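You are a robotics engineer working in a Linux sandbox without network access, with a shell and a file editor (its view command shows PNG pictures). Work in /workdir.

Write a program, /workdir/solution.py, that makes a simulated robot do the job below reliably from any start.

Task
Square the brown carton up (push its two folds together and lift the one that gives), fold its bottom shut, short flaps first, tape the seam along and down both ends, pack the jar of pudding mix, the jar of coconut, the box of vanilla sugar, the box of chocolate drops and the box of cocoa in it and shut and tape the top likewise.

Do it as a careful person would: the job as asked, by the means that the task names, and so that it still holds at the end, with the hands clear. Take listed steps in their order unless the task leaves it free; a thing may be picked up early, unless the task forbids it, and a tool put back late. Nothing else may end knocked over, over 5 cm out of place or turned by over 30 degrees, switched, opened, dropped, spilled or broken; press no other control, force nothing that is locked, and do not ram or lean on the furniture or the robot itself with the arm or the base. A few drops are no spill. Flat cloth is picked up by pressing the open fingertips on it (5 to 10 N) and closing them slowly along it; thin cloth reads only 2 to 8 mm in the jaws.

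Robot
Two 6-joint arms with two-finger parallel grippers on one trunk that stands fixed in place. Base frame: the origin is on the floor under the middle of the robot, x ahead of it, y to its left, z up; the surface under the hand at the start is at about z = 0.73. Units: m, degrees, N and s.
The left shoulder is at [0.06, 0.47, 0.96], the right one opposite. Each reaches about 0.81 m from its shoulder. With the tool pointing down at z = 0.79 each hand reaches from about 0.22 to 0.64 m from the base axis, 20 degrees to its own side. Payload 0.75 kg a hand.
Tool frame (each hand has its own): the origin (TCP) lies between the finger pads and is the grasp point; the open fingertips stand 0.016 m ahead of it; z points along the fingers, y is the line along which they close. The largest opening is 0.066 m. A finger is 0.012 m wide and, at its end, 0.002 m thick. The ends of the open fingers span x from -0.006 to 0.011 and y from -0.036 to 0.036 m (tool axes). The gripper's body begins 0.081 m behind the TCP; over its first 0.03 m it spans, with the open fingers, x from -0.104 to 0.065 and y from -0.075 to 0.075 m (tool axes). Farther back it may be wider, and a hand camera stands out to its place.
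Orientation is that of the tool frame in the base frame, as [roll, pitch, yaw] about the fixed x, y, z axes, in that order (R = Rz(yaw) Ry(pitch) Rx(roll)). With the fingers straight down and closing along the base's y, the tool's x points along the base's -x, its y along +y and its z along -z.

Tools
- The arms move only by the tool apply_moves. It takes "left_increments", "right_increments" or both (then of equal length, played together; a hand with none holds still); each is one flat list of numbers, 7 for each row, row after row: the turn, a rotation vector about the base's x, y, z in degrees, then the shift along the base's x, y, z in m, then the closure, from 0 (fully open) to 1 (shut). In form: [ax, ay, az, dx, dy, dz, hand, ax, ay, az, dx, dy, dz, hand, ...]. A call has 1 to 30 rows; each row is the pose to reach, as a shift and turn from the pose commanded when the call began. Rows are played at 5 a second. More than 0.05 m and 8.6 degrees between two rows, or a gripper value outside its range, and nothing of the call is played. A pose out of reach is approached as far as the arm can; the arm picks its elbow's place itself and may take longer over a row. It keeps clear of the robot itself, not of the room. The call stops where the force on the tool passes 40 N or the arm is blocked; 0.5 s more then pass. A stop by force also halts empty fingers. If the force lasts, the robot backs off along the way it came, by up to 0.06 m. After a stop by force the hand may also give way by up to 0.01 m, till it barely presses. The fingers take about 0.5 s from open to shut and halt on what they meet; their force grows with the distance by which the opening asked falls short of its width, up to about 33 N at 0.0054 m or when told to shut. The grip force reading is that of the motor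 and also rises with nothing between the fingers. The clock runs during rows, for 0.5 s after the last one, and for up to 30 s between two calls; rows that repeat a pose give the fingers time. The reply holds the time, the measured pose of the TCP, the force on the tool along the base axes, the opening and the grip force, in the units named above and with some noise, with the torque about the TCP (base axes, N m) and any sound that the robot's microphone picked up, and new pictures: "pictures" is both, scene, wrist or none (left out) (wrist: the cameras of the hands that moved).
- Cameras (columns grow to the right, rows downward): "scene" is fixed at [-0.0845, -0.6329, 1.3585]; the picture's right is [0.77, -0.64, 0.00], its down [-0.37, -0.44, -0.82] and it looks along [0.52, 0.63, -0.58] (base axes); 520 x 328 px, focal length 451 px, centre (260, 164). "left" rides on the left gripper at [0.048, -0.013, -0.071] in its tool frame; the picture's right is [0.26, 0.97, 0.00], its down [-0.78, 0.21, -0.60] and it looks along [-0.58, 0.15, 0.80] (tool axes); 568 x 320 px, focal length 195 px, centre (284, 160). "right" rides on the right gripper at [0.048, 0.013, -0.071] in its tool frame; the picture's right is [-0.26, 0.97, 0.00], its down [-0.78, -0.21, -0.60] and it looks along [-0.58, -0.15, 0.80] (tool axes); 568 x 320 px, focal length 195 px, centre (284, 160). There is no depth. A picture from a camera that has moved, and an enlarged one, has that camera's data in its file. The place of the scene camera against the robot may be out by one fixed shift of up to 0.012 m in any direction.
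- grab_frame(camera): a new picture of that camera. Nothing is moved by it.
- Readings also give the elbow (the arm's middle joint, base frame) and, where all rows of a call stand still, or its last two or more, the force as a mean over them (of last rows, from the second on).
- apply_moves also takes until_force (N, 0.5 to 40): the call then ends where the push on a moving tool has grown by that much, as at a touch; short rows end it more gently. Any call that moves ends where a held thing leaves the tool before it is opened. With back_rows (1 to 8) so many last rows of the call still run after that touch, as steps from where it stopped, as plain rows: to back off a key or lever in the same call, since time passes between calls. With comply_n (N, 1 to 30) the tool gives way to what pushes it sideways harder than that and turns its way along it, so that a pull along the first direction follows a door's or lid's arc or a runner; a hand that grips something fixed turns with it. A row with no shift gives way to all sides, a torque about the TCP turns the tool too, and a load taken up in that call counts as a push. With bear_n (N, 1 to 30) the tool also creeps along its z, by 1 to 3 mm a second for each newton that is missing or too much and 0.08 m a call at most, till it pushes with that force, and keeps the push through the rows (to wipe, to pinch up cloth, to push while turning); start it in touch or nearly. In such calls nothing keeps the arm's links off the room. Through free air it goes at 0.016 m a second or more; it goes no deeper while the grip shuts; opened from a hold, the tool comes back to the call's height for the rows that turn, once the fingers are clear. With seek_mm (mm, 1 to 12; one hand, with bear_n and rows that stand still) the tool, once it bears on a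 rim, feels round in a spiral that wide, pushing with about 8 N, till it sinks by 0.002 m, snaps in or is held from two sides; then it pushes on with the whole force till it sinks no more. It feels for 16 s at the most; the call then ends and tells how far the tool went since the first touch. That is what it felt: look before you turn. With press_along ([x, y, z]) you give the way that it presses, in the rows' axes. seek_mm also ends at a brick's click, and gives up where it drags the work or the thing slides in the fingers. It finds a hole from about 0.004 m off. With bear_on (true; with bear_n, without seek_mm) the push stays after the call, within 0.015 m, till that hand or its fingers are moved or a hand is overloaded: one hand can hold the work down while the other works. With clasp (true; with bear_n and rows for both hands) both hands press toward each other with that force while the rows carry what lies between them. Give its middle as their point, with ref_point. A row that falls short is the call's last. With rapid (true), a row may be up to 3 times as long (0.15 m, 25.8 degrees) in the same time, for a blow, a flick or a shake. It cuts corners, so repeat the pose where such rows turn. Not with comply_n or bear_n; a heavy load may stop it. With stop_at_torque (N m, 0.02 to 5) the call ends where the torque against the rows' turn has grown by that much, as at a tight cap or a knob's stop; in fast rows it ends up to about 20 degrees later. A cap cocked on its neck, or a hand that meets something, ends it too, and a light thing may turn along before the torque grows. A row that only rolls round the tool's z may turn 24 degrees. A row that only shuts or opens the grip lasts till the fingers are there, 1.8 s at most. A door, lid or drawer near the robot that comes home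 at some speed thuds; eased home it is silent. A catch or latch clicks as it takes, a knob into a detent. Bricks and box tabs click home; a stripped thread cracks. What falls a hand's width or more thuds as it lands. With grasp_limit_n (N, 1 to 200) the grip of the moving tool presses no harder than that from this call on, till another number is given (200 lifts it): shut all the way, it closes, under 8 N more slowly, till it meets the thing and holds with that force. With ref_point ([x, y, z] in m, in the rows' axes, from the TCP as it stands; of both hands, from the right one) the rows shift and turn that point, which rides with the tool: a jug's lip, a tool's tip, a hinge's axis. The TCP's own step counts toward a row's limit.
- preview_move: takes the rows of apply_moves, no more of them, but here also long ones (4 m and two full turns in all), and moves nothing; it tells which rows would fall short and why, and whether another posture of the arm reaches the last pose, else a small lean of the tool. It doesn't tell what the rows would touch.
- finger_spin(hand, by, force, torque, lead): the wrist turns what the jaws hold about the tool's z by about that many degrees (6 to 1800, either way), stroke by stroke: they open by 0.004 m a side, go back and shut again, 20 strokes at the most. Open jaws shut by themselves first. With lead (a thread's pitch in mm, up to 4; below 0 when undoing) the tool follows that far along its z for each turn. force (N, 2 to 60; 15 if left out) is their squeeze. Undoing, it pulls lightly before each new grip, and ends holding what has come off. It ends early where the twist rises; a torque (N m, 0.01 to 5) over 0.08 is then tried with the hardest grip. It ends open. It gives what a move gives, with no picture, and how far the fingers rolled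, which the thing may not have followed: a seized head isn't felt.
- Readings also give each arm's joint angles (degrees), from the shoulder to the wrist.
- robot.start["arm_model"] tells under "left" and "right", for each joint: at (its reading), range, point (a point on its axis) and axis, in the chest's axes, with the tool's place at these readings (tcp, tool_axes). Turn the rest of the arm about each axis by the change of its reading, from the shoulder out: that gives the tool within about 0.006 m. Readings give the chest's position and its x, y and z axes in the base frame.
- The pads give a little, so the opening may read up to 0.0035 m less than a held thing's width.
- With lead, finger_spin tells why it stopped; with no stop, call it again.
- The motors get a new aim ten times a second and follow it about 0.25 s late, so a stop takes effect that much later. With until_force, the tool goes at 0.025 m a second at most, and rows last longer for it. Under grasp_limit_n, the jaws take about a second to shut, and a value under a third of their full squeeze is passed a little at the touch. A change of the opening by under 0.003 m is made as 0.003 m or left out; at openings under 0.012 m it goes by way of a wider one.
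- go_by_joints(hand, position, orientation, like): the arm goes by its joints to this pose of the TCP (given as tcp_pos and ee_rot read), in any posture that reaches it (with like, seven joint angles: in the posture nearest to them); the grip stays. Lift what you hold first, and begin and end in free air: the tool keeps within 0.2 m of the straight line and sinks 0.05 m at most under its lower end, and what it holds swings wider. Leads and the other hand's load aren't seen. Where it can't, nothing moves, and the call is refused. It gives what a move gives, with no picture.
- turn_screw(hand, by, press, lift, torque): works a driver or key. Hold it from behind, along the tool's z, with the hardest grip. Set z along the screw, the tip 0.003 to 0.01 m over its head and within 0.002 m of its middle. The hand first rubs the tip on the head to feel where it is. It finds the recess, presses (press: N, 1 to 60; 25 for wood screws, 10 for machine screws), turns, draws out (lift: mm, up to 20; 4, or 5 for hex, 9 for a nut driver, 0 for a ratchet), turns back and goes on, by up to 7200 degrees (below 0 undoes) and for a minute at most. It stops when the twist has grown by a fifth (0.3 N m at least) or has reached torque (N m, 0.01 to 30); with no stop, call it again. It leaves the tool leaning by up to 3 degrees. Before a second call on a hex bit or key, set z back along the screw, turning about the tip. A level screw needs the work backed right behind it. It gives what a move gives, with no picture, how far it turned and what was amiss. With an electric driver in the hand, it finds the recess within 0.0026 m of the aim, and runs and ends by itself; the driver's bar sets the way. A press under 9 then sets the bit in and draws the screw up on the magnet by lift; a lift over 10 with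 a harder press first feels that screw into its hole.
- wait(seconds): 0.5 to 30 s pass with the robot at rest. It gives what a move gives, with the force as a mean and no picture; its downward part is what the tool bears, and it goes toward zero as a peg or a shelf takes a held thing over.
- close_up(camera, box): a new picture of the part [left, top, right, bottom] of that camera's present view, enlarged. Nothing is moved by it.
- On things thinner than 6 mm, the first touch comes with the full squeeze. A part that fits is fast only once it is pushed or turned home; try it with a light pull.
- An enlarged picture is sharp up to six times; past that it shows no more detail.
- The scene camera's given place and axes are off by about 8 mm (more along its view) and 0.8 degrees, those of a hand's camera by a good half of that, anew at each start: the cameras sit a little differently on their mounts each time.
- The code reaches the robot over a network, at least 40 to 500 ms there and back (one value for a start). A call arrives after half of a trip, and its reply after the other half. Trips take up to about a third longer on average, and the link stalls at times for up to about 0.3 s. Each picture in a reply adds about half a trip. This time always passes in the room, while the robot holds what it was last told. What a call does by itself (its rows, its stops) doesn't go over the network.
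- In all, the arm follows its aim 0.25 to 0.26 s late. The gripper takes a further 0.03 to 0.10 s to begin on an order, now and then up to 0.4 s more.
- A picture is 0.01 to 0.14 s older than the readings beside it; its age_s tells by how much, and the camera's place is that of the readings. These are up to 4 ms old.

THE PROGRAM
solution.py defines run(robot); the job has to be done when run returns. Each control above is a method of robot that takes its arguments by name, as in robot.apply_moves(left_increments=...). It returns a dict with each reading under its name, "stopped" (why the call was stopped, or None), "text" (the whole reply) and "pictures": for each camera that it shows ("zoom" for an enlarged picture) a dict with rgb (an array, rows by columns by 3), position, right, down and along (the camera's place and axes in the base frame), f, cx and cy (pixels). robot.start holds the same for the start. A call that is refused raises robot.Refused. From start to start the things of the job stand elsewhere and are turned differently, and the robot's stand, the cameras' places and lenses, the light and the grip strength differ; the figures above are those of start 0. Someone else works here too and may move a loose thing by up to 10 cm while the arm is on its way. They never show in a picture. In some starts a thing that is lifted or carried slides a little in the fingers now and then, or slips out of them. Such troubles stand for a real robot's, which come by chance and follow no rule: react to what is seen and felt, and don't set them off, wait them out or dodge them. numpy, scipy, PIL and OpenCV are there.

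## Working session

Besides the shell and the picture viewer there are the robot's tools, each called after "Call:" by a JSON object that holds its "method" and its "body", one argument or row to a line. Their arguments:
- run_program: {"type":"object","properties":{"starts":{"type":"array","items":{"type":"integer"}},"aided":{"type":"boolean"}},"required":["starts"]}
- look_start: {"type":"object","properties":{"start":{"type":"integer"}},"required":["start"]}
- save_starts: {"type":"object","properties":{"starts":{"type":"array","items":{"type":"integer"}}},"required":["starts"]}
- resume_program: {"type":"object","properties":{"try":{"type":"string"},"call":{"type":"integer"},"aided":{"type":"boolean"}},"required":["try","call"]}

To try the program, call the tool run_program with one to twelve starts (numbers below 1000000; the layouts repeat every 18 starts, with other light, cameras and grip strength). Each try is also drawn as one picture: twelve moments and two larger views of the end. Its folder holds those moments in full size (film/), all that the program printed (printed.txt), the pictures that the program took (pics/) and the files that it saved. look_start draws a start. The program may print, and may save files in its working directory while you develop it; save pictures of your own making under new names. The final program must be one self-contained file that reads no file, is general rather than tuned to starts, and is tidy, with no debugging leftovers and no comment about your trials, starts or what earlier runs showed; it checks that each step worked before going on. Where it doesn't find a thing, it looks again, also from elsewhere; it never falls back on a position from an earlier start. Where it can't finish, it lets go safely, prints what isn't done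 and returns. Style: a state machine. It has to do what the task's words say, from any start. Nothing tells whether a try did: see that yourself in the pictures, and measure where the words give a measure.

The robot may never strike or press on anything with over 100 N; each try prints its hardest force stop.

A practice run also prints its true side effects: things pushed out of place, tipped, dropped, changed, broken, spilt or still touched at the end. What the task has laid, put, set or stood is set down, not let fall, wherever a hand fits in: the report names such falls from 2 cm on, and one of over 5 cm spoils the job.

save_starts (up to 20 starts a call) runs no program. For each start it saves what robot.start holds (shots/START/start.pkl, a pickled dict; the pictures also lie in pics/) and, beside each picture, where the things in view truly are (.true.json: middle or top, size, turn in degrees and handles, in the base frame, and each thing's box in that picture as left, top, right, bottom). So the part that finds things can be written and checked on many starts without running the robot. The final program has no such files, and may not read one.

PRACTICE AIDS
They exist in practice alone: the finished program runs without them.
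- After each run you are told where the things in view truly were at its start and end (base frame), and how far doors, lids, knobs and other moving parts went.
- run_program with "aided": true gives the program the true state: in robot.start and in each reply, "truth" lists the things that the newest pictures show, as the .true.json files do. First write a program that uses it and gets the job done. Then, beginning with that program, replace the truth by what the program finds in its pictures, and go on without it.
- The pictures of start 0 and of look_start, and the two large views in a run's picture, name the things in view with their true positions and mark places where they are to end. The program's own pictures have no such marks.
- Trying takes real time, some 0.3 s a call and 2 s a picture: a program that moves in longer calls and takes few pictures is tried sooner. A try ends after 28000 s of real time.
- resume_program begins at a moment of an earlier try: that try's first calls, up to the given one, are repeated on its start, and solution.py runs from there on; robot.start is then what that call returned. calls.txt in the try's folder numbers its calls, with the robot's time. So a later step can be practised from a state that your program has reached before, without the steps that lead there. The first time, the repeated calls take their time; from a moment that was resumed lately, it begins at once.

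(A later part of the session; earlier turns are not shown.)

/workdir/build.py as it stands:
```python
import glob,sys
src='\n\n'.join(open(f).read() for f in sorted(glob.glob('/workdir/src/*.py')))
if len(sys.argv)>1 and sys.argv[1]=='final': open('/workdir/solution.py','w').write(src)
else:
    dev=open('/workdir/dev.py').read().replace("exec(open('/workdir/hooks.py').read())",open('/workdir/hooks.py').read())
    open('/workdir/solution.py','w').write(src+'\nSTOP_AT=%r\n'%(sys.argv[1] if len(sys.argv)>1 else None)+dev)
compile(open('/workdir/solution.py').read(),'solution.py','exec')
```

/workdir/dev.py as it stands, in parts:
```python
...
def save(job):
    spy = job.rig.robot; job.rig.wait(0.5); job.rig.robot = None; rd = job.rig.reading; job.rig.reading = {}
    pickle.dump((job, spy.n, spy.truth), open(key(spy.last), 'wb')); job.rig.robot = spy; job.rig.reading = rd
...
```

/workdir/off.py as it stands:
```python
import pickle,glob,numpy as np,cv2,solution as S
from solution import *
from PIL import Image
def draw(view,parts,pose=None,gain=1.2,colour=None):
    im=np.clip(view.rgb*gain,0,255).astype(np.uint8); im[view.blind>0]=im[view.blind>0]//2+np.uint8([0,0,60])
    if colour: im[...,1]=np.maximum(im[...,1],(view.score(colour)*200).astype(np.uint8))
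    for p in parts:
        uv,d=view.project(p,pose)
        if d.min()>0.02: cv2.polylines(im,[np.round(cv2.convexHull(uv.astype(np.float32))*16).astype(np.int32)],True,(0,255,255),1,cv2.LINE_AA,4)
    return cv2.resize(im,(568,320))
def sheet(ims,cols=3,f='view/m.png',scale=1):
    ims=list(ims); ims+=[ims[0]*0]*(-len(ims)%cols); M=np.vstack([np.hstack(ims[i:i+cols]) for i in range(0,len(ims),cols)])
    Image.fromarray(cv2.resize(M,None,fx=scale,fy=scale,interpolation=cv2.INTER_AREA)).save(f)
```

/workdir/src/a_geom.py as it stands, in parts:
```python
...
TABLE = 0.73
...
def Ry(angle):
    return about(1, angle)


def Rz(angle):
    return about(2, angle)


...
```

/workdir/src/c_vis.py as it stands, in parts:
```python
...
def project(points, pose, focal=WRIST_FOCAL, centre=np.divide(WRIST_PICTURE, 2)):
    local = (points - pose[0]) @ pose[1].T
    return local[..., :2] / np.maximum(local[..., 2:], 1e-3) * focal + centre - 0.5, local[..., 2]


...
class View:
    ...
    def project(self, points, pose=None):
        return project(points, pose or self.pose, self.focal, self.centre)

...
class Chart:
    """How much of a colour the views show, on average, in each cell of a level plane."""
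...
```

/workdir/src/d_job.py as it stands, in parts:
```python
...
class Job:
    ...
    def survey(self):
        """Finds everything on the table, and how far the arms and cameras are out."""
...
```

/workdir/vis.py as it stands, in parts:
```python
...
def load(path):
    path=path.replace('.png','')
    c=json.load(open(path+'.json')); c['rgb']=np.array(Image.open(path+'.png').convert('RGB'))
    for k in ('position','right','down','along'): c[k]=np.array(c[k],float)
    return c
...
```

```bash
cd /workdir && cat st.py col.py old064.py old065.py t16.py
```

```text
from rig import *
z=Z; TABLE=0.73
def low(p,R,op):  # the tip of the finger on the -y side at p
    return (p-R@[0.002,-op/2,0.016],R,1-op/0.066)
def model(th):
    d=np.array([0,-cs(th),sn(th)]); n=np.array([0,sn(th),cs(th)]); h=np.array([0,0,0.0035]); V=np.array([0,0.11,0])
    return {'front':(h/2,-Z,0.0505),'back':(h*1.5+0.15*d,Z,0.0505),'left':(h+V+0.075*d+0.00175*n,n,0.047),'right':(h-V+0.075*d-0.00175*n,-n,0.047)}
TH=[2.]
def true_pose(r):
    T={t['name'][13:]:t for t in r['truth'] if t['name'].startswith('brown carton ') and 'now' in t}
    for k in ('left wall','right wall','back wall'):
        if k in T: TH[0]=180-T[k]['now'] if k=='back wall' else T[k]['now']
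    M=model(TH[0]); A=[]; B=[]; U=np.array([1.,0,0])
    for k,t in T.items():
        w=k.split(); c,n,e=M[w[0]]
        if w[1]=='wall': A.append(c); B.append(t['centre']); continue
        sg=1 if w[1]=='top' else -1
        A+=[c+sg*e*U,c+sg*(e+0.0375*cs(t['now']))*U-n*0.0375*sn(t['now'])]; B+=[t['pivot'],t['centre']]
    A=np.array(A); B=np.array(B); G=Rot.align_vectors(B-B.mean(0),A-A.mean(0))[0].as_matrix()
    return B.mean(0)-G@A.mean(0),G
def fr(b):
    C,G=true_pose(b.look('scene')); C[2]=TABLE; return C,Rz(np.degrees(np.arctan2(G[1,0],G[0,0])))
def rep(b,tag,cam='scene'):
    r=b.look(cam); b.save()
    try: C,G=true_pose(r); M=C+G@(model(TH[0])['front'][0]+model(TH[0])['back'][0])/2; s=f'mid {M.round(3)} u {G[:,0].round(2)} v {G[:,1].round(2)}'
    except Exception: s=''
    print(tag,angs(r),'|',s,'FL',b.force(L).round(),'FR',b.force(R_).round(),b.err(L)[:3].round(),b.err(R_)[:3].round())
def up(b,h,d): return {h:(b.arm[h].p+z*d,None)}
def drag(b,C1,yaw):
    C,G=fr(b); G1=Rz(yaw); o=np.array([0,-0.11,0.])
    b.jump(R_,C+G@o+z*0.12,G@DOWN)
    b.go({R_:(C+G@o+z*0.04,G@DOWN,0)},{R_:(C+G@o+z*0.015,None),'step':0.008},{R_:(C1+G1@o+z*0.015,G1@DOWN),'step':0.012},{R_:(C1+G1@o+z*0.12,None)})
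def pry(b):
    C,G=fr(b); u,v,_=G.T; P=lambda a,c,h: C+G@[a,c,h]; V=0.02
    RL=frame(u*sn(30)-v*sn(15)-z*0.83,u); RR=frame(v*cs(52)-z*sn(52),v)
    b.jump(L,*tip(P(-0.14,V,0.1),RL)[:2]); b.jump(R_,*tip(P(-0.112,-0.275,0.08),RR)[:2])
    b.go({L:tip(P(-0.14,V,0.015),RL)},{L:tip(P(-0.14,V,-0.003),RL),'step':0.005})
    zl=b.pose(L)[0][2]; dz=zl-tip(P(0,0,0),RL)[0][2]; print('dz',dz)
    b.go({L:tip(P(-0.137,V,dz+0.009),RL)},{L:tip(P(-0.133,V,dz+0.0055),RL)},step=0.004); print('over',b.pose(L)[0][2]-zl)
    b.go({L:tip(P(-0.121,V,dz+0.0055),RL)},step=0.004); print('push',b.pose(L)[0][2]-zl)
    b.go({L:tip(P(-0.123,V,dz-0.011),RL)},step=0.004); print('pin',b.pose(L)[0][2]-zl)
    C,G=fr(b); u,v,_=G.T
    b.go({R_:tip(P(-0.112,-0.275,0.015),RR)},{R_:tip(P(-0.112,-0.275,0.0),RR),'step':0.005},{R_:tip(P(-0.112,-0.25,0.001),RR),'step':0.005}); rep(b,'under')
    arc=lambda th,bias=0.018: {R_:tip(P(-0.110,-0.11-0.15*cs(th)+bias,0.15*sn(th)-0.008),RR)}
    b.go(arc(10),arc(20),arc(30),step=0.006); rep(b,30)
    b.go(arc(40),step=0.006); rep(b,40)
    b.go(arc(50),step=0.006); rep(b,50)
    b.go(arc(40,0.01),arc(30,0.0),arc(25,-0.02),{R_:tip(P(-0.11,-0.28,0.12),RR)},step=0.01); rep(b,'back')
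    b.go({L:tip(P(-0.14,V,0.012),RL)},{L:tip(P(-0.16,V,0.06),RL)},{L:tip(P(-0.16,V+0.05,0.16),RL)},step=0.012); rep(b,'free')
def square(b,legs):
    C,G=fr(b); u,v,_=G.T; P=lambda a,c,h: C+G@[a,c,h]
    hl=lambda el: frame(-v*cs(el)-z*sn(el),v)
    RL=hl(52); RR=frame(v*cs(72)-z*sn(72),v)
    b.jump(L,*tip(P(0,0.13,0.12),RL)[:2]); b.jump(R_,*low(P(0,-0.28,0.12),RR,0.066)[:2])
    def right(th):
        top=0.007+0.15*sn(th); s=0.02
        y=-0.11-0.15*cs(th)-0.0035*sn(th)+s/np.tan(np.radians(max(th,72)))
        return low(P(0,y+np.interp(th,[15,30,90,110],[0.005,0.012,0.006,0.003]),top-s+np.interp(th,[60,90],[0.0,-0.012])),RR,0.066)
    def left(th):
        k=np.interp(th,[92,100],[0,1])
        return tip(P(0,0.111+0.05*k,-0.003+0.02*k),RL)
    a=legs[0]
    b.go({L:tip(P(0,0.125,0.0),RL),R_:low(P(0,-0.272,0.15*sn(a)-0.013),RR,0.066)},step=0.015)
    b.go({L:left(a),R_:right(a)},step=0.006); rep(b,'set')
    for a,e in zip(legs,legs[1:]):
        b.go(*[{L:left(t),R_:right(t)} for t in np.linspace(a,e,int(abs(e-a)/3)+1)[1:]]); rep(b,e)
    b.go({L:tip(P(0,0.17,0.1),RL),R_:(b.arm[R_].p-v*0.02+z*0.04,None)},{R_:(b.arm[R_].p-v*0.08+z*0.08,None)}); rep(b,'free')
def overbend(b,th0,th1,hold):
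    C,G=fr(b); u,v,_=G.T; P=lambda a,c,h: C+G@[a,c,h]
    RR=frame(v*cs(72)-z*sn(72),v)
    def right(th,dz):
        top=0.007+0.15*sn(th); s=0.02
        y=-0.11-0.15*cs(th)-0.0035*sn(th)+s/np.tan(np.radians(max(th,72)))
        return {R_:low(P(0,y,top-s+dz),RR,0.066)}
    b.go(right(th0-4,0.03)); b.go(right(th0-2,0),right(th0,-0.012),*[right(t,-0.014) for t in np.arange(th0+2,th1+1,3)],step=0.008); rep(b,th1)
    if hold: b.r.wait(seconds=hold); rep(b,'held')
    b.go(*[right(t,-0.005) for t in np.arange(th1,85,-4)],right(80,0.01),right(78,0.04)); rep(b,'free')
def stand(b,S,yaw):
    C,G=fr(b); u,v,_=G.T; P=lambda a,c,h: C+G@[a,c,h]
    vm=-0.15*cs(TH[0]); R0=frame(u,-z); p0=P(-0.10,vm,0.1555)
    q=ik(R_,p0-u*0.06,R0,flip=0); print(q)
    b.go(up(b,R_,0.1)); b.jump(R_,p0-u*0.06+z*0.06,R0,q=ik(R_,p0-u*0.06+z*0.06,R0,q))
    b.go({R_:(p0-u*0.06,R0,0.3)},{R_:(p0,R0),'step':0.015},fine=1); b.go({R_:(None,None,1),'rows':3}); print('open',b.last['right_opening'])
    y0=np.degrees(np.arctan2(u[1],u[0])); p1=S+Rz(yaw)@[0.077,0,0]; keys=[]
    for a in np.arange(5,91,5):
        k=a/90; p=p0+(p1-p0)*k; p[2]=TABLE+0.2255*sn(a)+0.1555*cs(a)+0.015
        keys.append({R_:(p,Rz((yaw-y0)*k)@rotv(v*a)@R0)})
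    b.go(*keys[:9]); rep(b,'half'); b.go(*keys[9:]); rep(b,'hang')
    b.go(up(b,R_,-0.017),step=0.005); rep(b,'down'); b.go({R_:(None,None,0.4),'rows':3},up(b,R_,0.06)); rep(b,'stood')
def seat(b):
    """centre on the table and axes (x along the seam) of the standing carton"""
    C,G=true_pose(b.look('scene')); M=C+G@(model(TH[0])['front'][0]+model(TH[0])['back'][0])/2
    a=np.degrees(np.arctan2(G[1,1],G[0,1])); a=a%180
    return np.array([M[0],M[1],TABLE]),Rz(a)
def shorts(b,legs,H=0.1725):
    S,G=seat(b); t=G[:,0]; side={L:1,R_:-1}
    def pose(h,f,r=0.052):
        e=side[h]*t; d=-e*sn(f)+z*cs(f); n=e*cs(f)+z*sn(f)
        el=np.interp(f,[0,90,135],[45,55,62])
        return tip(S+e*0.11+z*H+d*r+n*0.005,frame(-e*cs(el)-z*sn(el),e*side[h]))
    for h in side:
        p,R,g=pose(h,-25); b.jump(h,p+z*0.06,R)
    b.go({h:pose(h,-25) for h in side}); a=-25
    for e,hold in legs:
        b.go(*[{h:pose(h,f) for h in side} for f in np.linspace(a,e,int(abs(e-a)/8)+2)[1:]]); a=e
        if hold: b.r.wait(seconds=hold)
        rep(b,e)
from nav import *
def stamp(b,tag): print('TIME',tag,'sim',b.last['clock'],'real',round(time.time()-b.t0))
def standing(b,S,al,top=0.252): b.world['carton']=box([S[0],S[1],TABLE+top/2],al,[0.115,0.08,top/2])
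def yaw_of(G): return np.degrees(np.arctan2(G[1,0],G[0,0]))
def twist(b,S1,al1,H=0.176):
    S,G=seat(b); al=yaw_of(G); standing(b,S,al)
    g=lambda S,al,h: (S+Rz(al)@[0,0.077,H+0.055+h],Rz(al)@DOWN)
    b.travel(R_,*g(S,al,0.05),0.3); b.go({R_:g(S,al,0)},fine=1); b.go({R_:(None,None,1),'rows':3})
    b.go({R_:g(S,al,0.005)},*[{R_:g(S+(S1-S)*k,al+(al1-al)*k,0.006)} for k in (0.25,0.5,0.75,1)],{R_:g(S1,al1,-0.002)},step=0.015)
    b.go({R_:(None,None,0.4),'rows':3},{R_:g(S1,al1,0.06)}); standing(b,S1,al1); rep(b,'twisted')
def longs(b,legs,H=0.176):
    S,G=seat(b); al=yaw_of(G); t,n,_=G.T; side={L:-1,R_:1}; standing(b,S,al,H+0.076)
    RT={L:tool(al+120,45,0),R_:tool(al-90,50,0)}
    def pose(h,f,r=0.052):
        e=side[h]*n; d=-e*sn(f)+z*cs(f); m=e*cs(f)+z*sn(f)
        return tip(S+e*0.077+z*H+d*r+m*np.interp(f,[0,90],[0.005,-0.004]),RT[h])
    for h in side: b.travel(h,*pose(h,-30))
    b.trim(list(side)); rep(b,'there'); a=-30
    for e,hold in legs:
        b.go(*[{h:pose(h,f) for h in side} for f in np.linspace(a,e,int(abs(e-a)/8)+2)[1:]]); a=e
        if hold: b.r.wait(seconds=hold)
        rep(b,e)
def prongs(b,H=0.1728,hold=6):
    S,G=seat(b); al=yaw_of(G); side={L:1,R_:-1}; standing(b,S,al,H+0.079)
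    K=lambda *a: {h:prong(S,al,H,sg,*a)[0] for h,sg in side.items()}
    for h,w in K(-0.035,0.018,0.075,25,0.066).items(): b.travel(h,*w)
    b.go(K(0.025,0.026,0.022,25,0.066),step=0.015,fine=1); rep(b,'astride')
    b.go(K(0.03,0.028,-0.006,35,0.066),step=0.008); rep(b,'shorts')
    b.go(K(0.03,0.04,-0.006,48,0.066),K(0.03,0.052,-0.006,54,0.066),step=0.006); rep(b,30)
    b.go(K(0.03,0.062,-0.004,58,0.06),K(0.025,0.066,0,62,0.055),step=0.006); rep(b,55)
    b.go(K(-0.014,0.072,-0.008,70,0.066),step=0.008); rep(b,'out')
    b.go(K(-0.014,0.078,-0.03,70,0.066),K(-0.014,0.08,-0.048,70,0.066),step=0.008); rep(b,'down')
    b.r.wait(seconds=hold)
    b.go(K(-0.02,0.07,0.0,70,0.066),K(-0.06,0.05,0.06,60,0.066)); rep(b,'free')
def hold(b,S,al,H,x=0.085):
    t=Rz(al)[:,0]; R=tool(al+180,42,0); P=lambda h,w: tip(S+t*x+z*(H+h),R,1-w/0.066)
    b.travel(L,*P(0.075,0.066)); b.go({L:P(0.045,0.066)},fine=1)
    b.go({L:P(0.025,0.06)},{L:P(0.01,0.04)},{L:P(-0.008,0.028)},step=0.006); rep(b,'held')
def getgun(b):
    b.travel(R_,[0.42,-0.55,0.95],DOWN,0); g=thing(b.look('right'),'red tape gun'); print(g)
    G=Rz(g['yaw']); p=np.array(g['centre'])+G@GP; b.home=(p,G)
    for dy in (0,4,-4,8,-8):
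        R=Rz(dy)@G@Ry(6)@GR; qs=[ik(R_,p+z*h,R,flip=0) for h in (0,0.05,0.1)]
        if max(abs(q[3]) for q in qs)<166 and np.ptp([q[3] for q in qs])<90: break
    print(dy,qs); b.world['gun']=box(g['centre'],g['yaw'],[0.16,0.065,0.03])
    b.travel(R_,p+z*0.07,R,0.2); b.go({R_:(p+z*0.03,R)},fine=1); b.go({R_:(p,R)},step=0.01,fine=1); print(b.err(R_))
    b.go({R_:(None,None,1),'rows':3}); b.go(up(b,R_,0.1),step=0.012,pictures='wrist'); b.gun=True; del b.world['gun']
    print('gun',b.last['right_opening'],thing(b.last,'red tape gun'),b.pose(R_)[0])
def spread(b,H=0.1728):
    S,G=seat(b); al=yaw_of(G); t,n,_=G.T; standing(b,S,al,H+0.079)
    RR=Rz(al-90)@DOWN; RL=tool(al+145,46,-28); RY=tool(al-90,50,0)
    W=lambda h,w,y=0.021: tip(S+n*y+z*(H+h),RR,1-w/0.066)
    def at(e,f,r,x,soft):
        d=-e*sn(f)+z*cs(f); m=e*cs(f)+z*sn(f)
        return S+t*x+e*0.077+z*(H+0.003)+d*r+m*0.004+np.interp(f,[0,25],[0,1])*(-e*cs(f)*soft-z*sn(f)*0.01)
    X=lambda f,w=0.066,dn=0,r=0.047: low(at(-n,f,r,0.035,0.024)+n*dn,RL,w)
    Y=lambda f,dn=0: tip(at(n,f,0.058,0.02,0.008)+n*dn,RY)
    b.travel(R_,*W(0.09,0.04,0.004)); b.travel(L,*X(-25))
    b.go({R_:W(0.03,0.04,0.004)},fine=1); b.go({R_:W(0.0,0.04,0.004)},{R_:W(0.0,0.04)},step=0.01); b.go({R_:W(0.0,0.066)}); b.go({R_:W(-0.021,0.066)},step=0.006); rep(b,'down')
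    b.go(*[{L:X(f,r=0.057)} for f in (-16,-8,0,8,16,24,32,40,48,56,64,72,78)]); rep(b,78)
    b.r.wait(seconds=4)
    b.go(*[{L:X(f,r=0.057)} for f in (64,50)],{L:X(38,r=0.057),R_:W(-0.012,0.066)},{L:X(26),R_:W(-0.008,0.066)},{L:X(12)}); rep(b,12)
    b.go({R_:W(-0.005,0.04)},{R_:W(0.11,0.04,0.004)}); rep(b,'out')
    b.travel(R_,*Y(-30)); b.go({R_:Y(-10)},{R_:Y(2),L:X(22)},step=0.01); rep(b,'there')
    b.go(*[{L:X(f),R_:Y(8)} for f in (30,40,50,60)]); rep(b,60)
    b.go(*[{L:X(f),R_:Y(np.interp(f,[70,95],[8,-2]))} for f in (70,80,90,100)],{L:X(100,0.056)}); rep(b,100); print(b.last['left_opening'])
    b.go(*[{R_:Y(f),L:X(100,0.056,np.interp(f,[0,20],[0,0.014]))} for f in (4,10,16,24,32)]); rep(b,32)
    b.go(*[{R_:Y(f),L:X(100,0.056,0.014*cs(f))} for f in (40,48,56,64)]); rep(b,64)
    b.go(*[{R_:Y(f),L:X(100,0.056,0.014*cs(f))} for f in (72,80,90,95)]); rep(b,95)
    b.r.wait(seconds=8)
    b.go({L:X(100,0.066)},{L:X(80),R_:Y(80)},{L:X(65),R_:Y(65)},{L:X(50),R_:Y(50)},{L:X(30),R_:Y(30)},step=0.012); b.go({h:(b.arm[h].p+z*0.07,None) for h in SG}); rep(b,'free')
def tapes(b,tag,cam='scene'):
    rep(b,tag,cam); r=b.last
    print('    ',[t for t in r['truth'] if 'tape' in t['name']])
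def heard(r): return ''.join(l[6:] for l in r['text'].split('\n') if l.startswith('heard'))
class Taper:
    def __init__(s,b,S,al,H,side=0.):
        s.b=b; s.G=Rz(al); s.o=S+z*H+s.G[:,1]*side; s.off=np.zeros(3)
    def at(s):
        p,R=s.b.pose(R_); Gg=R@GR.T; return (p+Gg@(ROL-GP)-s.o)@s.G
    def to(s,a,h,pitch,press=(0,0),learn=(1,1,1),step=0.008,tag='',rows=1):
        b=s.b; want=np.array([a,0,h]); b.arm[R_].point=GR.T@(ROL-GP); q0=b.arm[R_].q
        r=b.go({R_:(*gunpose(s.o+s.G@(want+s.off),s.G[:,0],pitch),1,s.G@[press[0],0,press[1]]),'rows':rows},step=step,turn=3); m=s.at()
        s.off+=0.6*(want-m)*learn; q=q6(r,R_)
        print('  ',tag,'want',(want*1000).round(),'at',(m*1000).round(),'off',(s.off*1000).round(),'p',pitch,'Tq',round(np.array(r['right_torque'])@s.G[:,1],2),'dq',(q-ik(R_,*b.arm[R_].sent,q)).round(1)[3:],'op',b.last['right_opening'],heard(r))
        return m
from kin import *
Z=np.array([0,0,1.])
def _hand(op):
    s=[]
    for zz in np.arange(0.012,-0.08,-0.008):
        w=0.002+(0.016-zz)*0.28
        for sg in (-1,1): s.append([0.002,sg*(op/2+w/2),zz,max(w/2,0.006+0.06*(0.016-zz))])
    for y in np.linspace(-0.058,0.058,7):
        for x in (-0.01,0.01): s.append([x,y,-0.096,0.019])
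    for x,zz in ((-0.05,-0.115),(-0.068,-0.105),(-0.087,-0.105),(-0.08,-0.125)):
        for y in (-0.008,0.008): s.append([x,y,zz,0.02])
    for y in (-0.013,0.013): s+=[[0.05,y,-0.078,0.017],[0.04,y,-0.098,0.02]]
    for zz in (-0.13,-0.16,-0.2): s.append([0,0,zz,0.04])
    return np.array(s)
def hand(p,R,op=0.):
    s=_hand(op); return np.c_[p+s[:,:3]@R.T,s[:,3]]
def arm(h,q,op=0.):
    p,R,e,w=fk(h,q,True); t=np.linspace(0,1,8)[:,None]
    return np.vstack([hand(p,R,op),np.c_[w+(e-w)*t,np.full(8,0.038)],np.c_[SH[h]+(e-SH[h])*t,np.full(8,0.04)]])
def gap(a,b): return (np.linalg.norm(a[:,None,:3]-b[None,:,:3],axis=2)-a[:,None,3]-b[None,:,3]).min()
def boxgap(a,c,G,half):
    d=np.abs((a[:,:3]-c)@G)-half
    return (np.linalg.norm(np.maximum(d,0),axis=1)+np.minimum(d.max(1),0)-a[:,3]).min()
GP=np.array([-0.047,-0.0176,-0.005]); GR=Ry(-53)@DOWN@Rz(180); ROL=np.array([0.141,-0.050,0])
def gunspheres():
    s=[[x,-0.0176,0,0.016] for x in np.linspace(-0.14,-0.03,8)]
    for zz in (-0.014,0.014):
        s+=[[0.033+0.038*cs(a),0.01+0.038*sn(a),zz,0.016] for a in range(0,360,30)]
        s+=[[0.141,-0.05,zz,0.0125],[0.12,-0.037,zz,0.013],[0.1,-0.025,zz,0.014],[0.13,-0.025,zz,0.008]]
    return np.array(s)
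GS=gunspheres()
def gunpose(roller,T,pitch):
    x=-T*cs(pitch)-Z*sn(pitch); y=-T*sn(pitch)+Z*cs(pitch); G=np.column_stack([x,y,np.cross(x,y)])
    return roller+G@(GP-ROL),G@GR
def gun(p,R):
    G=R@GR.T; return np.c_[p+(GS[:,:3]-GP)@G.T,GS[:,3]]
def tool(az,el,roll):
    """pointing along azimuth az, el below the horizontal; roll 0: camera underneath (DOWN tilted forward)"""
    return Rz(az)@Ry(el-90)@DOWN@Rz(roll)
def prong(S,al,H,sg,ai,li,hi,rho,w,psi=10,el=45):
    """sg=+1: hand at the +t end; one fingertip at (ai,li,hi) on the short flap, the other outside the long flap"""
    t=np.array([cs(al),sn(al),0]); n=np.array([-sn(al),cs(al),0]); A=-sg*t; Lat=sg*n
    o=S+sg*t*0.111-Lat*0.0767+Z*H; P=o+A*ai+Lat*li+Z*(0.002+hi)
    R=tool(np.degrees(np.arctan2(A[1],A[0]))-psi,el,rho); d=R[:,1]; O=P+d*w-o-Z*0.002
    return (P+d*w/2-R@[0.002,0,0.016],R,1-w/0.066),(O@A,O@Lat,O[2],np.degrees(np.arctan2(O@Lat,O[2])+np.arcsin(0.004/np.hypot(O@Lat,O[2]))),np.hypot(O@Lat,O[2]))
import sys,time; sys.path.insert(0,'/workdir')
from st import *
def run(robot):
    b=Nav(robot); stamp(b,0); b.gun=True; b.arm[R_].grip=1
    S,G=seat(b); al=yaw_of(G); standing(b,S,al,0.18); T,n,_=G.T; H=0.178; E=0.126
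    b.anchor(R_); t=Taper(b,S,al,H,-0.007); t.off=np.array([-0.002,-0.005,0.013])
    def see(tag,P):
        rep(b,tag); zoom(robot,'scene',b.pics['scene'],P,0.11)
    b.go({L:(b.arm[L].p-T*0.04+z*0.004,None)},{L:(b.arm[L].p-T*0.04-z*0.006,None)},step=0.008)
    t.to(-0.14,-0.052,78); m=t.to(-0.135,-0.052,78)
    for i in range(8):
        m0=m; m=t.to(m[0],-0.05,78,(2.5,0),(0,1,1),tag='seek')
        if m[0]-m0[0]<0.001 and i: break
    a0=m[0]; F=6.5; m=t.to(a0+0.006,-0.05,78,(F,0),(0,1,1),tag='press',rows=3)
    while m[2]<0.025:
        m=t.to(a0+0.008,m[2]+(0.01 if m[2]<-0.012 else 0.004),78,(F,0),(0,1,1),tag='wall')
        if m[2]<-0.002: a1=m[0]
        elif m[0]>a1+0.01: break
    see('up',S+z*H-T*0.1)
    m=t.to(m[0]+0.01,m[2]+0.003,78,(3,-2),(0,1,0),tag='edge')
    pit=lambda a: round(np.interp(a,[-0.07,0.09],[78,32]))
    def top(end):
        nonlocal m
        while m[0]<end: a=m[0]+0.02; m=t.to(a,m[2],pit(a),(1.5,-F),(0.5,1,0),tag='top')
    top(-0.075); see('mid',S+z*H-T*0.05)
    b.go(up(b,L,0.04),{L:(b.arm[L].p+z*0.05+T*0.07-n*0.06,None)},step=0.012)
    RL=tool(al+120,45,0); P=lambda h: tip(S-n*0.052-T*0.02+z*(H+h),RL)
    top(0.03)
    b.travel(L,*P(0.04)); b.go({L:P(0.01)},{L:P(-0.018)},step=0.008); see('rehold',S+z*H)
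    top(0.085); h0=m[2]
    while m[2]>h0-0.005 and m[0]<0.16: m=t.to(m[0]+0.008,h0,32,(0,-F),(0.3,1,0),tag='far')
    t.off[0]=0; a0=m[0]-0.006
    m=t.to(a0,m[2],32,(-4,-2),(0,1,0),tag='round',rows=2)
    while m[2]>h0-0.06: m=t.to(max(m[0],a0-0.02),m[2]-0.01,32,(-F,0),(0,1,1),tag='down')
    see('down',S+z*H+T*0.1)
    for p in (40,48,56,64): m=t.to(m[0],m[2],p,(-3,0),(0,1,1),tag='cut')
    t.to(0.15,-0.05,50,step=0.015); t.to(0.17,-0.05,50,step=0.015); t.to(0.17,0.1,50,step=0.02); b.go(up(b,L,0.04))
    pickle.dump(b.log,open('log.pkl','wb'))
    b.travel(L,[0.35,0.2,1.05],DOWN); see('clear',S+z*H+T*0.05)
    b.travel(R_,*aim(R_,S-T*0.11+z*(H-0.03)+n*0.1,al-30,35,0.3)); rep(b,'view',R_)
import sys,time; sys.path.insert(0,'/workdir')
from st import *
from vis import proj
def run(robot):
    b=Nav(robot); T={t['name']:t for t in robot.start['truth']}
    t=T['brown carton inside']; G=Rz(t['yaw']+90); C=np.array([*t['top'][:2],TABLE])+0.045*G[:,0]; M=C-0.075*G[:,1]
    corners=np.array([M+G@[a*0.125,c*0.185,0] for a in(-1,1) for c in(-1,1)])
    b.world['stuff']=box([0.5,0,0.73],0,[0.5,1,0.07]); b.world['leaf']=box([C[0]+0.4,-0.25,0.86],0,[0.2,0.4,0.14])
    park={L:([0.3,0.4,1.0],DOWN),R_:([0.3,-0.55,1.0],DOWN)}; rng=np.random.default_rng(1); log=[]
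    for h,o in ((R_,L),(L,R_)):
        b.travel(o,*park[o]); other=b.body(o,b.arm[o].q); n=0
        for i in range(6000):
            base=np.degrees(np.arctan2(*(M-SH[h])[1::-1])); R=tool(base+rng.uniform(-60,60),rng.uniform(30,95),rng.uniform(-170,170) if i%2 else rng.uniform(-40,40))
            p=M+[rng.uniform(-0.15,0.15),rng.uniform(-0.2,0.25),rng.uniform(0.1,0.27)]; q=ik(h,p,R,flip=0)
            if margin(q)<8 or q[4]<15 or abs(q[3])>100: continue
            c0=robot.start['pictures'][h]; R0=rpy(robot.start[h+'_ee_rot']); c={**c0,'position':p+R@CAM[h],**{k:R@R0.T@c0[k] for k in('right','down','along')}}
            uv=proj(c,corners); m=proj(c,M)
            if ((corners-c['position'])@c['along']).min()<0.08 or not(150<m[0]<420 and 40<m[1]<130) or ((uv>0)&(uv<[568,320])).all(1).sum()<3: continue
            if b.room(h,q,other)<0.03: continue
            try: b.travel(h,p,R,g=float(n%3==2))
            except RuntimeError: continue
            r=b.look(h); log.append((h,{k:v for k,v in r.items() if k!='pictures'},b.last[h+'_joint angles'],b.last[h+'_opening'],r['pictures'][h],b.last[h+'_wrist_force'],b.last[h+'_torque'],b.arm[h].way.copy())); n+=1
            if n==14: break
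        print(h,n,b.last['clock'])
    b.travel(L,*park[L]); r=b.look('scene'); log.append(('scene',{k:v for k,v in r.items() if k!='pictures'},None,None,r['pictures']['scene']))
    pickle.dump((C,G,log,robot.start['truth']),open('cal.pkl','wb'))
from col import *
import itertools
def _hand(op):
    s=[]
    for zz in np.arange(0.012,-0.08,-0.008):
        w=min(0.002+(0.016-zz)*0.4,0.036)
        for sg in (-1,1): s.append([0.003,sg*(op/2+w/2),zz,max(w/2,0.005)])
    for y in np.linspace(-0.06,0.06,7):
        for x in (-0.012,0.012): s.append([x,y,-0.096,0.017])
    for x,zz in ((-0.05,-0.115),(-0.068,-0.105),(-0.087,-0.105),(-0.08,-0.125)):
        for y in (-0.008,0.008): s.append([x,y,zz,0.02])
    for y in (-0.013,0.013): s+=[[0.05,y,-0.078,0.017],[0.04,y,-0.098,0.02]]
    for zz in (-0.13,-0.16,-0.2): s.append([0,0,zz,0.04])
    return np.array(s)
def walls(fl,fs):
    B=[]
    for sg in(-1,1):
        for e,d,w,H,f in((np.array([0,sg,0.]),0.0767,0.11,0.103,fl),(np.array([sg,0,0.]),0.1117,0.075,0.0995,fs)):
            al=np.cross(e,Z); B.append((e*d+Z*H/2,np.column_stack([al,e,Z]),np.array([w,0.002,H/2])))
            u=Z*cs(f)+e*sn(f); B.append((e*d+Z*H+u*0.0375,np.column_stack([al,np.cross(u,al),u]),np.array([w,0.002,0.0375])))
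    return B
for fl,fs in((0,0),(15,0),(25,0),(35,0),(50,0)):
    B=walls(fl,fs); line=f'{fl} {fs}'
    for name,a,n,zt,op in(('low',0.044,-0.032,0.027,0.053),('jar',0.06,0.033,0.051,0.062),('cocoa',0,0.033,0.047,0.054)):
        H=_hand(op); res=[]
        for ph in (0,5,10,15,20):
            best=(-999,)
            for flip,ps in itertools.product((0,180),range(-30,31,5)):
                R=Rx(np.sign(n)*ph)@Ry(ps)@Rz(flip)@DOWN; p=np.array([a,n,zt])-R@[0.003,0,0.016]; A=np.c_[p+H[:,:3]@R.T,H[:,3]]
                best=max(best,(round(1000*min(boxgap(A,*b) for b in B)),-abs(ps),flip,ps))
            res.append(f'{ph}:{best[0]}({best[2]},{best[3]})')
        line+=f' | {name} '+' '.join(res)
    print(line)
```

View /workdir/start0/pics/000_scene.png

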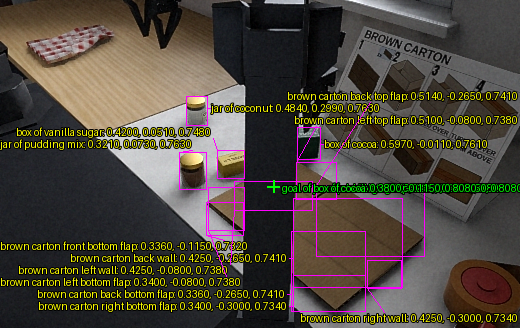

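```bash
cd /workdir && cat > t21.py <<'E'
from off import *
views,c,err,truth,log=pickle.load(open('runs/067_start7/survey.pkl','rb'))
for k,t in truth.items():
    if 'brown carton ' not in k: print(k,{a:b for a,b in t.items() if a in('centre','yaw','size','tilt')})
ims=[]
for col,h in(('bare',0),('brown',0.055)):
    ch=Chart(views,col,h,(0.1,0.95,-0.85,0.75)); im=(ch.share.T[::-1,::-1]*255).astype(np.uint8); ims.append(im)
Image.fromarray(cv2.resize(np.vstack(ims),None,fx=2,fy=2)).save('view/m.png')
E
python build.py && python t21.py; cat lay.py; python lay.py | head -40
```

```text
jar of pudding mix {'centre': [0.548, 0.126, 0.763], 'size': [0.054, 0.054, 0.066], 'yaw': -38.0, 'tilt': 0}
jar of coconut {'centre': [0.451, 0.047, 0.763], 'size': [0.054, 0.054, 0.066], 'yaw': 145.0, 'tilt': 0}
box of vanilla sugar {'centre': [0.618, -0.118, 0.748], 'size': [0.07, 0.04, 0.036], 'yaw': 135.0, 'tilt': 0}
box of chocolate drops {'centre': [0.367, 0.157, 0.749], 'size': [0.08, 0.045, 0.038], 'yaw': -112.0, 'tilt': 0}
box of cocoa {'centre': [0.375, -0.092, 0.761], 'size': [0.052, 0.045, 0.062], 'yaw': -116.0, 'tilt': 0}
red tape gun {'centre': [0.558, -0.69, 0.759], 'size': [0.307, 0.125, 0.058], 'yaw': 13.0, 'tilt': 0}
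brown carton {'centre': [0.42, -0.304, 0.732], 'size': [0.22, 0.101, 0.004], 'yaw': -117.0, 'tilt': 0}
import json,glob,numpy as np,cv2,pickle
from vis import *
from base import *
def truth(s):
    T={}
    for f in glob.glob(f'shots/{s}/pics/*.true.json'):
        d=json.load(open(f))
        for t in (d if isinstance(d,list) else d.get('things',d)): T[t['name']]=t
    return T
if __name__=='__main__':
    ims=[]
    for s in range(18):
        T=truth(s); c=load(f'shots/{s}/pics/000_scene')
        im=np.array(ortho(c,[0,0,0.73],[0,-1,0],[1,0,0],(-0.55,0.85),(0.05,0.95),res=0.0035,grid=0))
        im=np.clip(im*(150/np.percentile(im,80)),0,255).astype(np.uint8)
        for x in np.arange(0.1,1,0.1): cv2.line(im,(0,int((0.95-x)/0.0035)),(6,int((0.95-x)/0.0035)),(255,255,0))
        for y in (-0.47,0,0.47): cv2.circle(im,(int((0.55-y)/0.0035),int((0.95-0.06)/0.0035)),3,(0,255,255),-1)
        cv2.circle(im,(int((0.55-0)/0.0035),int((0.95-0.4)/0.0035)),2,(0,255,0),-1)
        cv2.putText(im,str(s),(8,16),0,0.6,(255,255,0),2); ims.append(im)
        t=T['brown carton inside']; G=Rz(t['yaw']+90); C=np.array([*t['top'][:2],0])+0.045*G[:,0]
        g=T.get('red tape gun'); lf=[v for k,v in T.items() if 'leaflet' in k]
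        print(s,C[:2].round(3),t['yaw']+90,'gun',g and (g['centre'][:2],g['yaw']),'leaf',lf and (lf[0]['centre'][:2],lf[0].get('yaw'),lf[0].get('size')))
    ims+= [ims[0]*0]*2
    Image.fromarray(np.vstack([np.hstack(ims[i:i+4]) for i in range(0,20,4)])).save('view/a.png')
0 [ 0.425 -0.115] 0.0 gun None leaf []
1 [ 0.349 -0.221] 14.0 gun None leaf ([0.728, -0.344], -97.0, [0.42, 0.193, 0.265])
2 [ 0.475 -0.065] 0.0 gun None leaf []
3 [ 0.295 -0.153] 2.0 gun None leaf ([0.637, -0.24], -91.0, [0.42, 0.193, 0.265])
4 [ 0.397 -0.267] -4.0 gun None leaf ([0.704, -0.29], -90.0, [0.42, 0.193, 0.265])
5 [ 0.364 -0.14 ] 4.0 gun None leaf []
6 [ 0.478 -0.081] 10.0 gun None leaf []
7 [ 0.42  -0.304] -27.0 gun ([0.558, -0.69], 13.0) leaf []
8 [ 0.388 -0.12 ] -4.0 gun ([0.436, -0.532], -9.0) leaf []
9 [ 0.488 -0.117] -13.0 gun None leaf []
10 [ 0.32  -0.133] 16.0 gun ([0.426, -0.463], 10.0) leaf []
11 [ 0.473 -0.099] 9.0 gun None leaf []
12 [ 0.399 -0.211] -13.0 gun ([0.494, -0.615], 17.0) leaf []
13 [ 0.357 -0.221] 25.0 gun None leaf []
14 [ 0.375 -0.265] 0.0 gun ([0.404, -0.681], 10.0) leaf []
15 [ 0.411 -0.166] 5.0 gun None leaf ([0.797, -0.151], -103.0, [0.42, 0.193, 0.265])
16 [ 0.367 -0.149] 16.0 gun None leaf []
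17 [ 0.355 -0.101] 21.0 gun None leaf []
```

View /workdir/view/m.png

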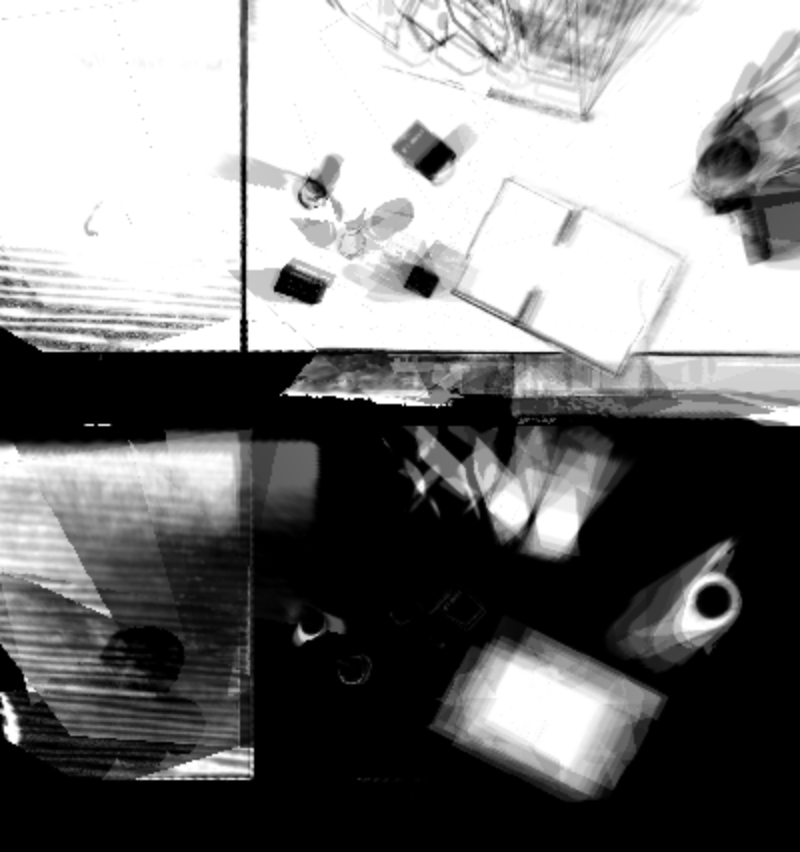

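```bash
cd /workdir && cat > t22.py <<'E'
from off import *
import json
views,c,err,truth,log=pickle.load(open('runs/067_start7/survey.pkl','rb'))
sheet([draw(v,[]) for v in views],4,scale=0.6)
import lay
ims=[]
for s in (15,3,4,1):
    t=lay.truth(s)['carton leaflet']; st=pickle.load(open(f'shots/{s}/start.pkl','rb')); p=st['pictures']['scene']
    R=Rz(t['yaw']+90); foot=np.array([*t['centre'][:2],TABLE])-R[:,0]*0.0965; up=R@Ry(32)@Z
    a,b=np.meshgrid(np.arange(0.25,-0.25,-0.001),np.arange(0.33,-0.03,-0.001)); P=foot+a[...,None]*R[:,1]+b[...,None]*up
    uv=project(P,(np.array(p['position']),np.array([p[k] for k in('right','down','along')])),p['f'],np.array([p['cx'],p['cy']]))[0].astype(np.float32)
    ims.append(np.clip(cv2.remap(p['rgb'],uv,None,cv2.INTER_CUBIC)*1.4,0,255).astype(np.uint8))
sheet(ims,2,'view/a.png')
E
python t22.py
```

```text
(no output)
```

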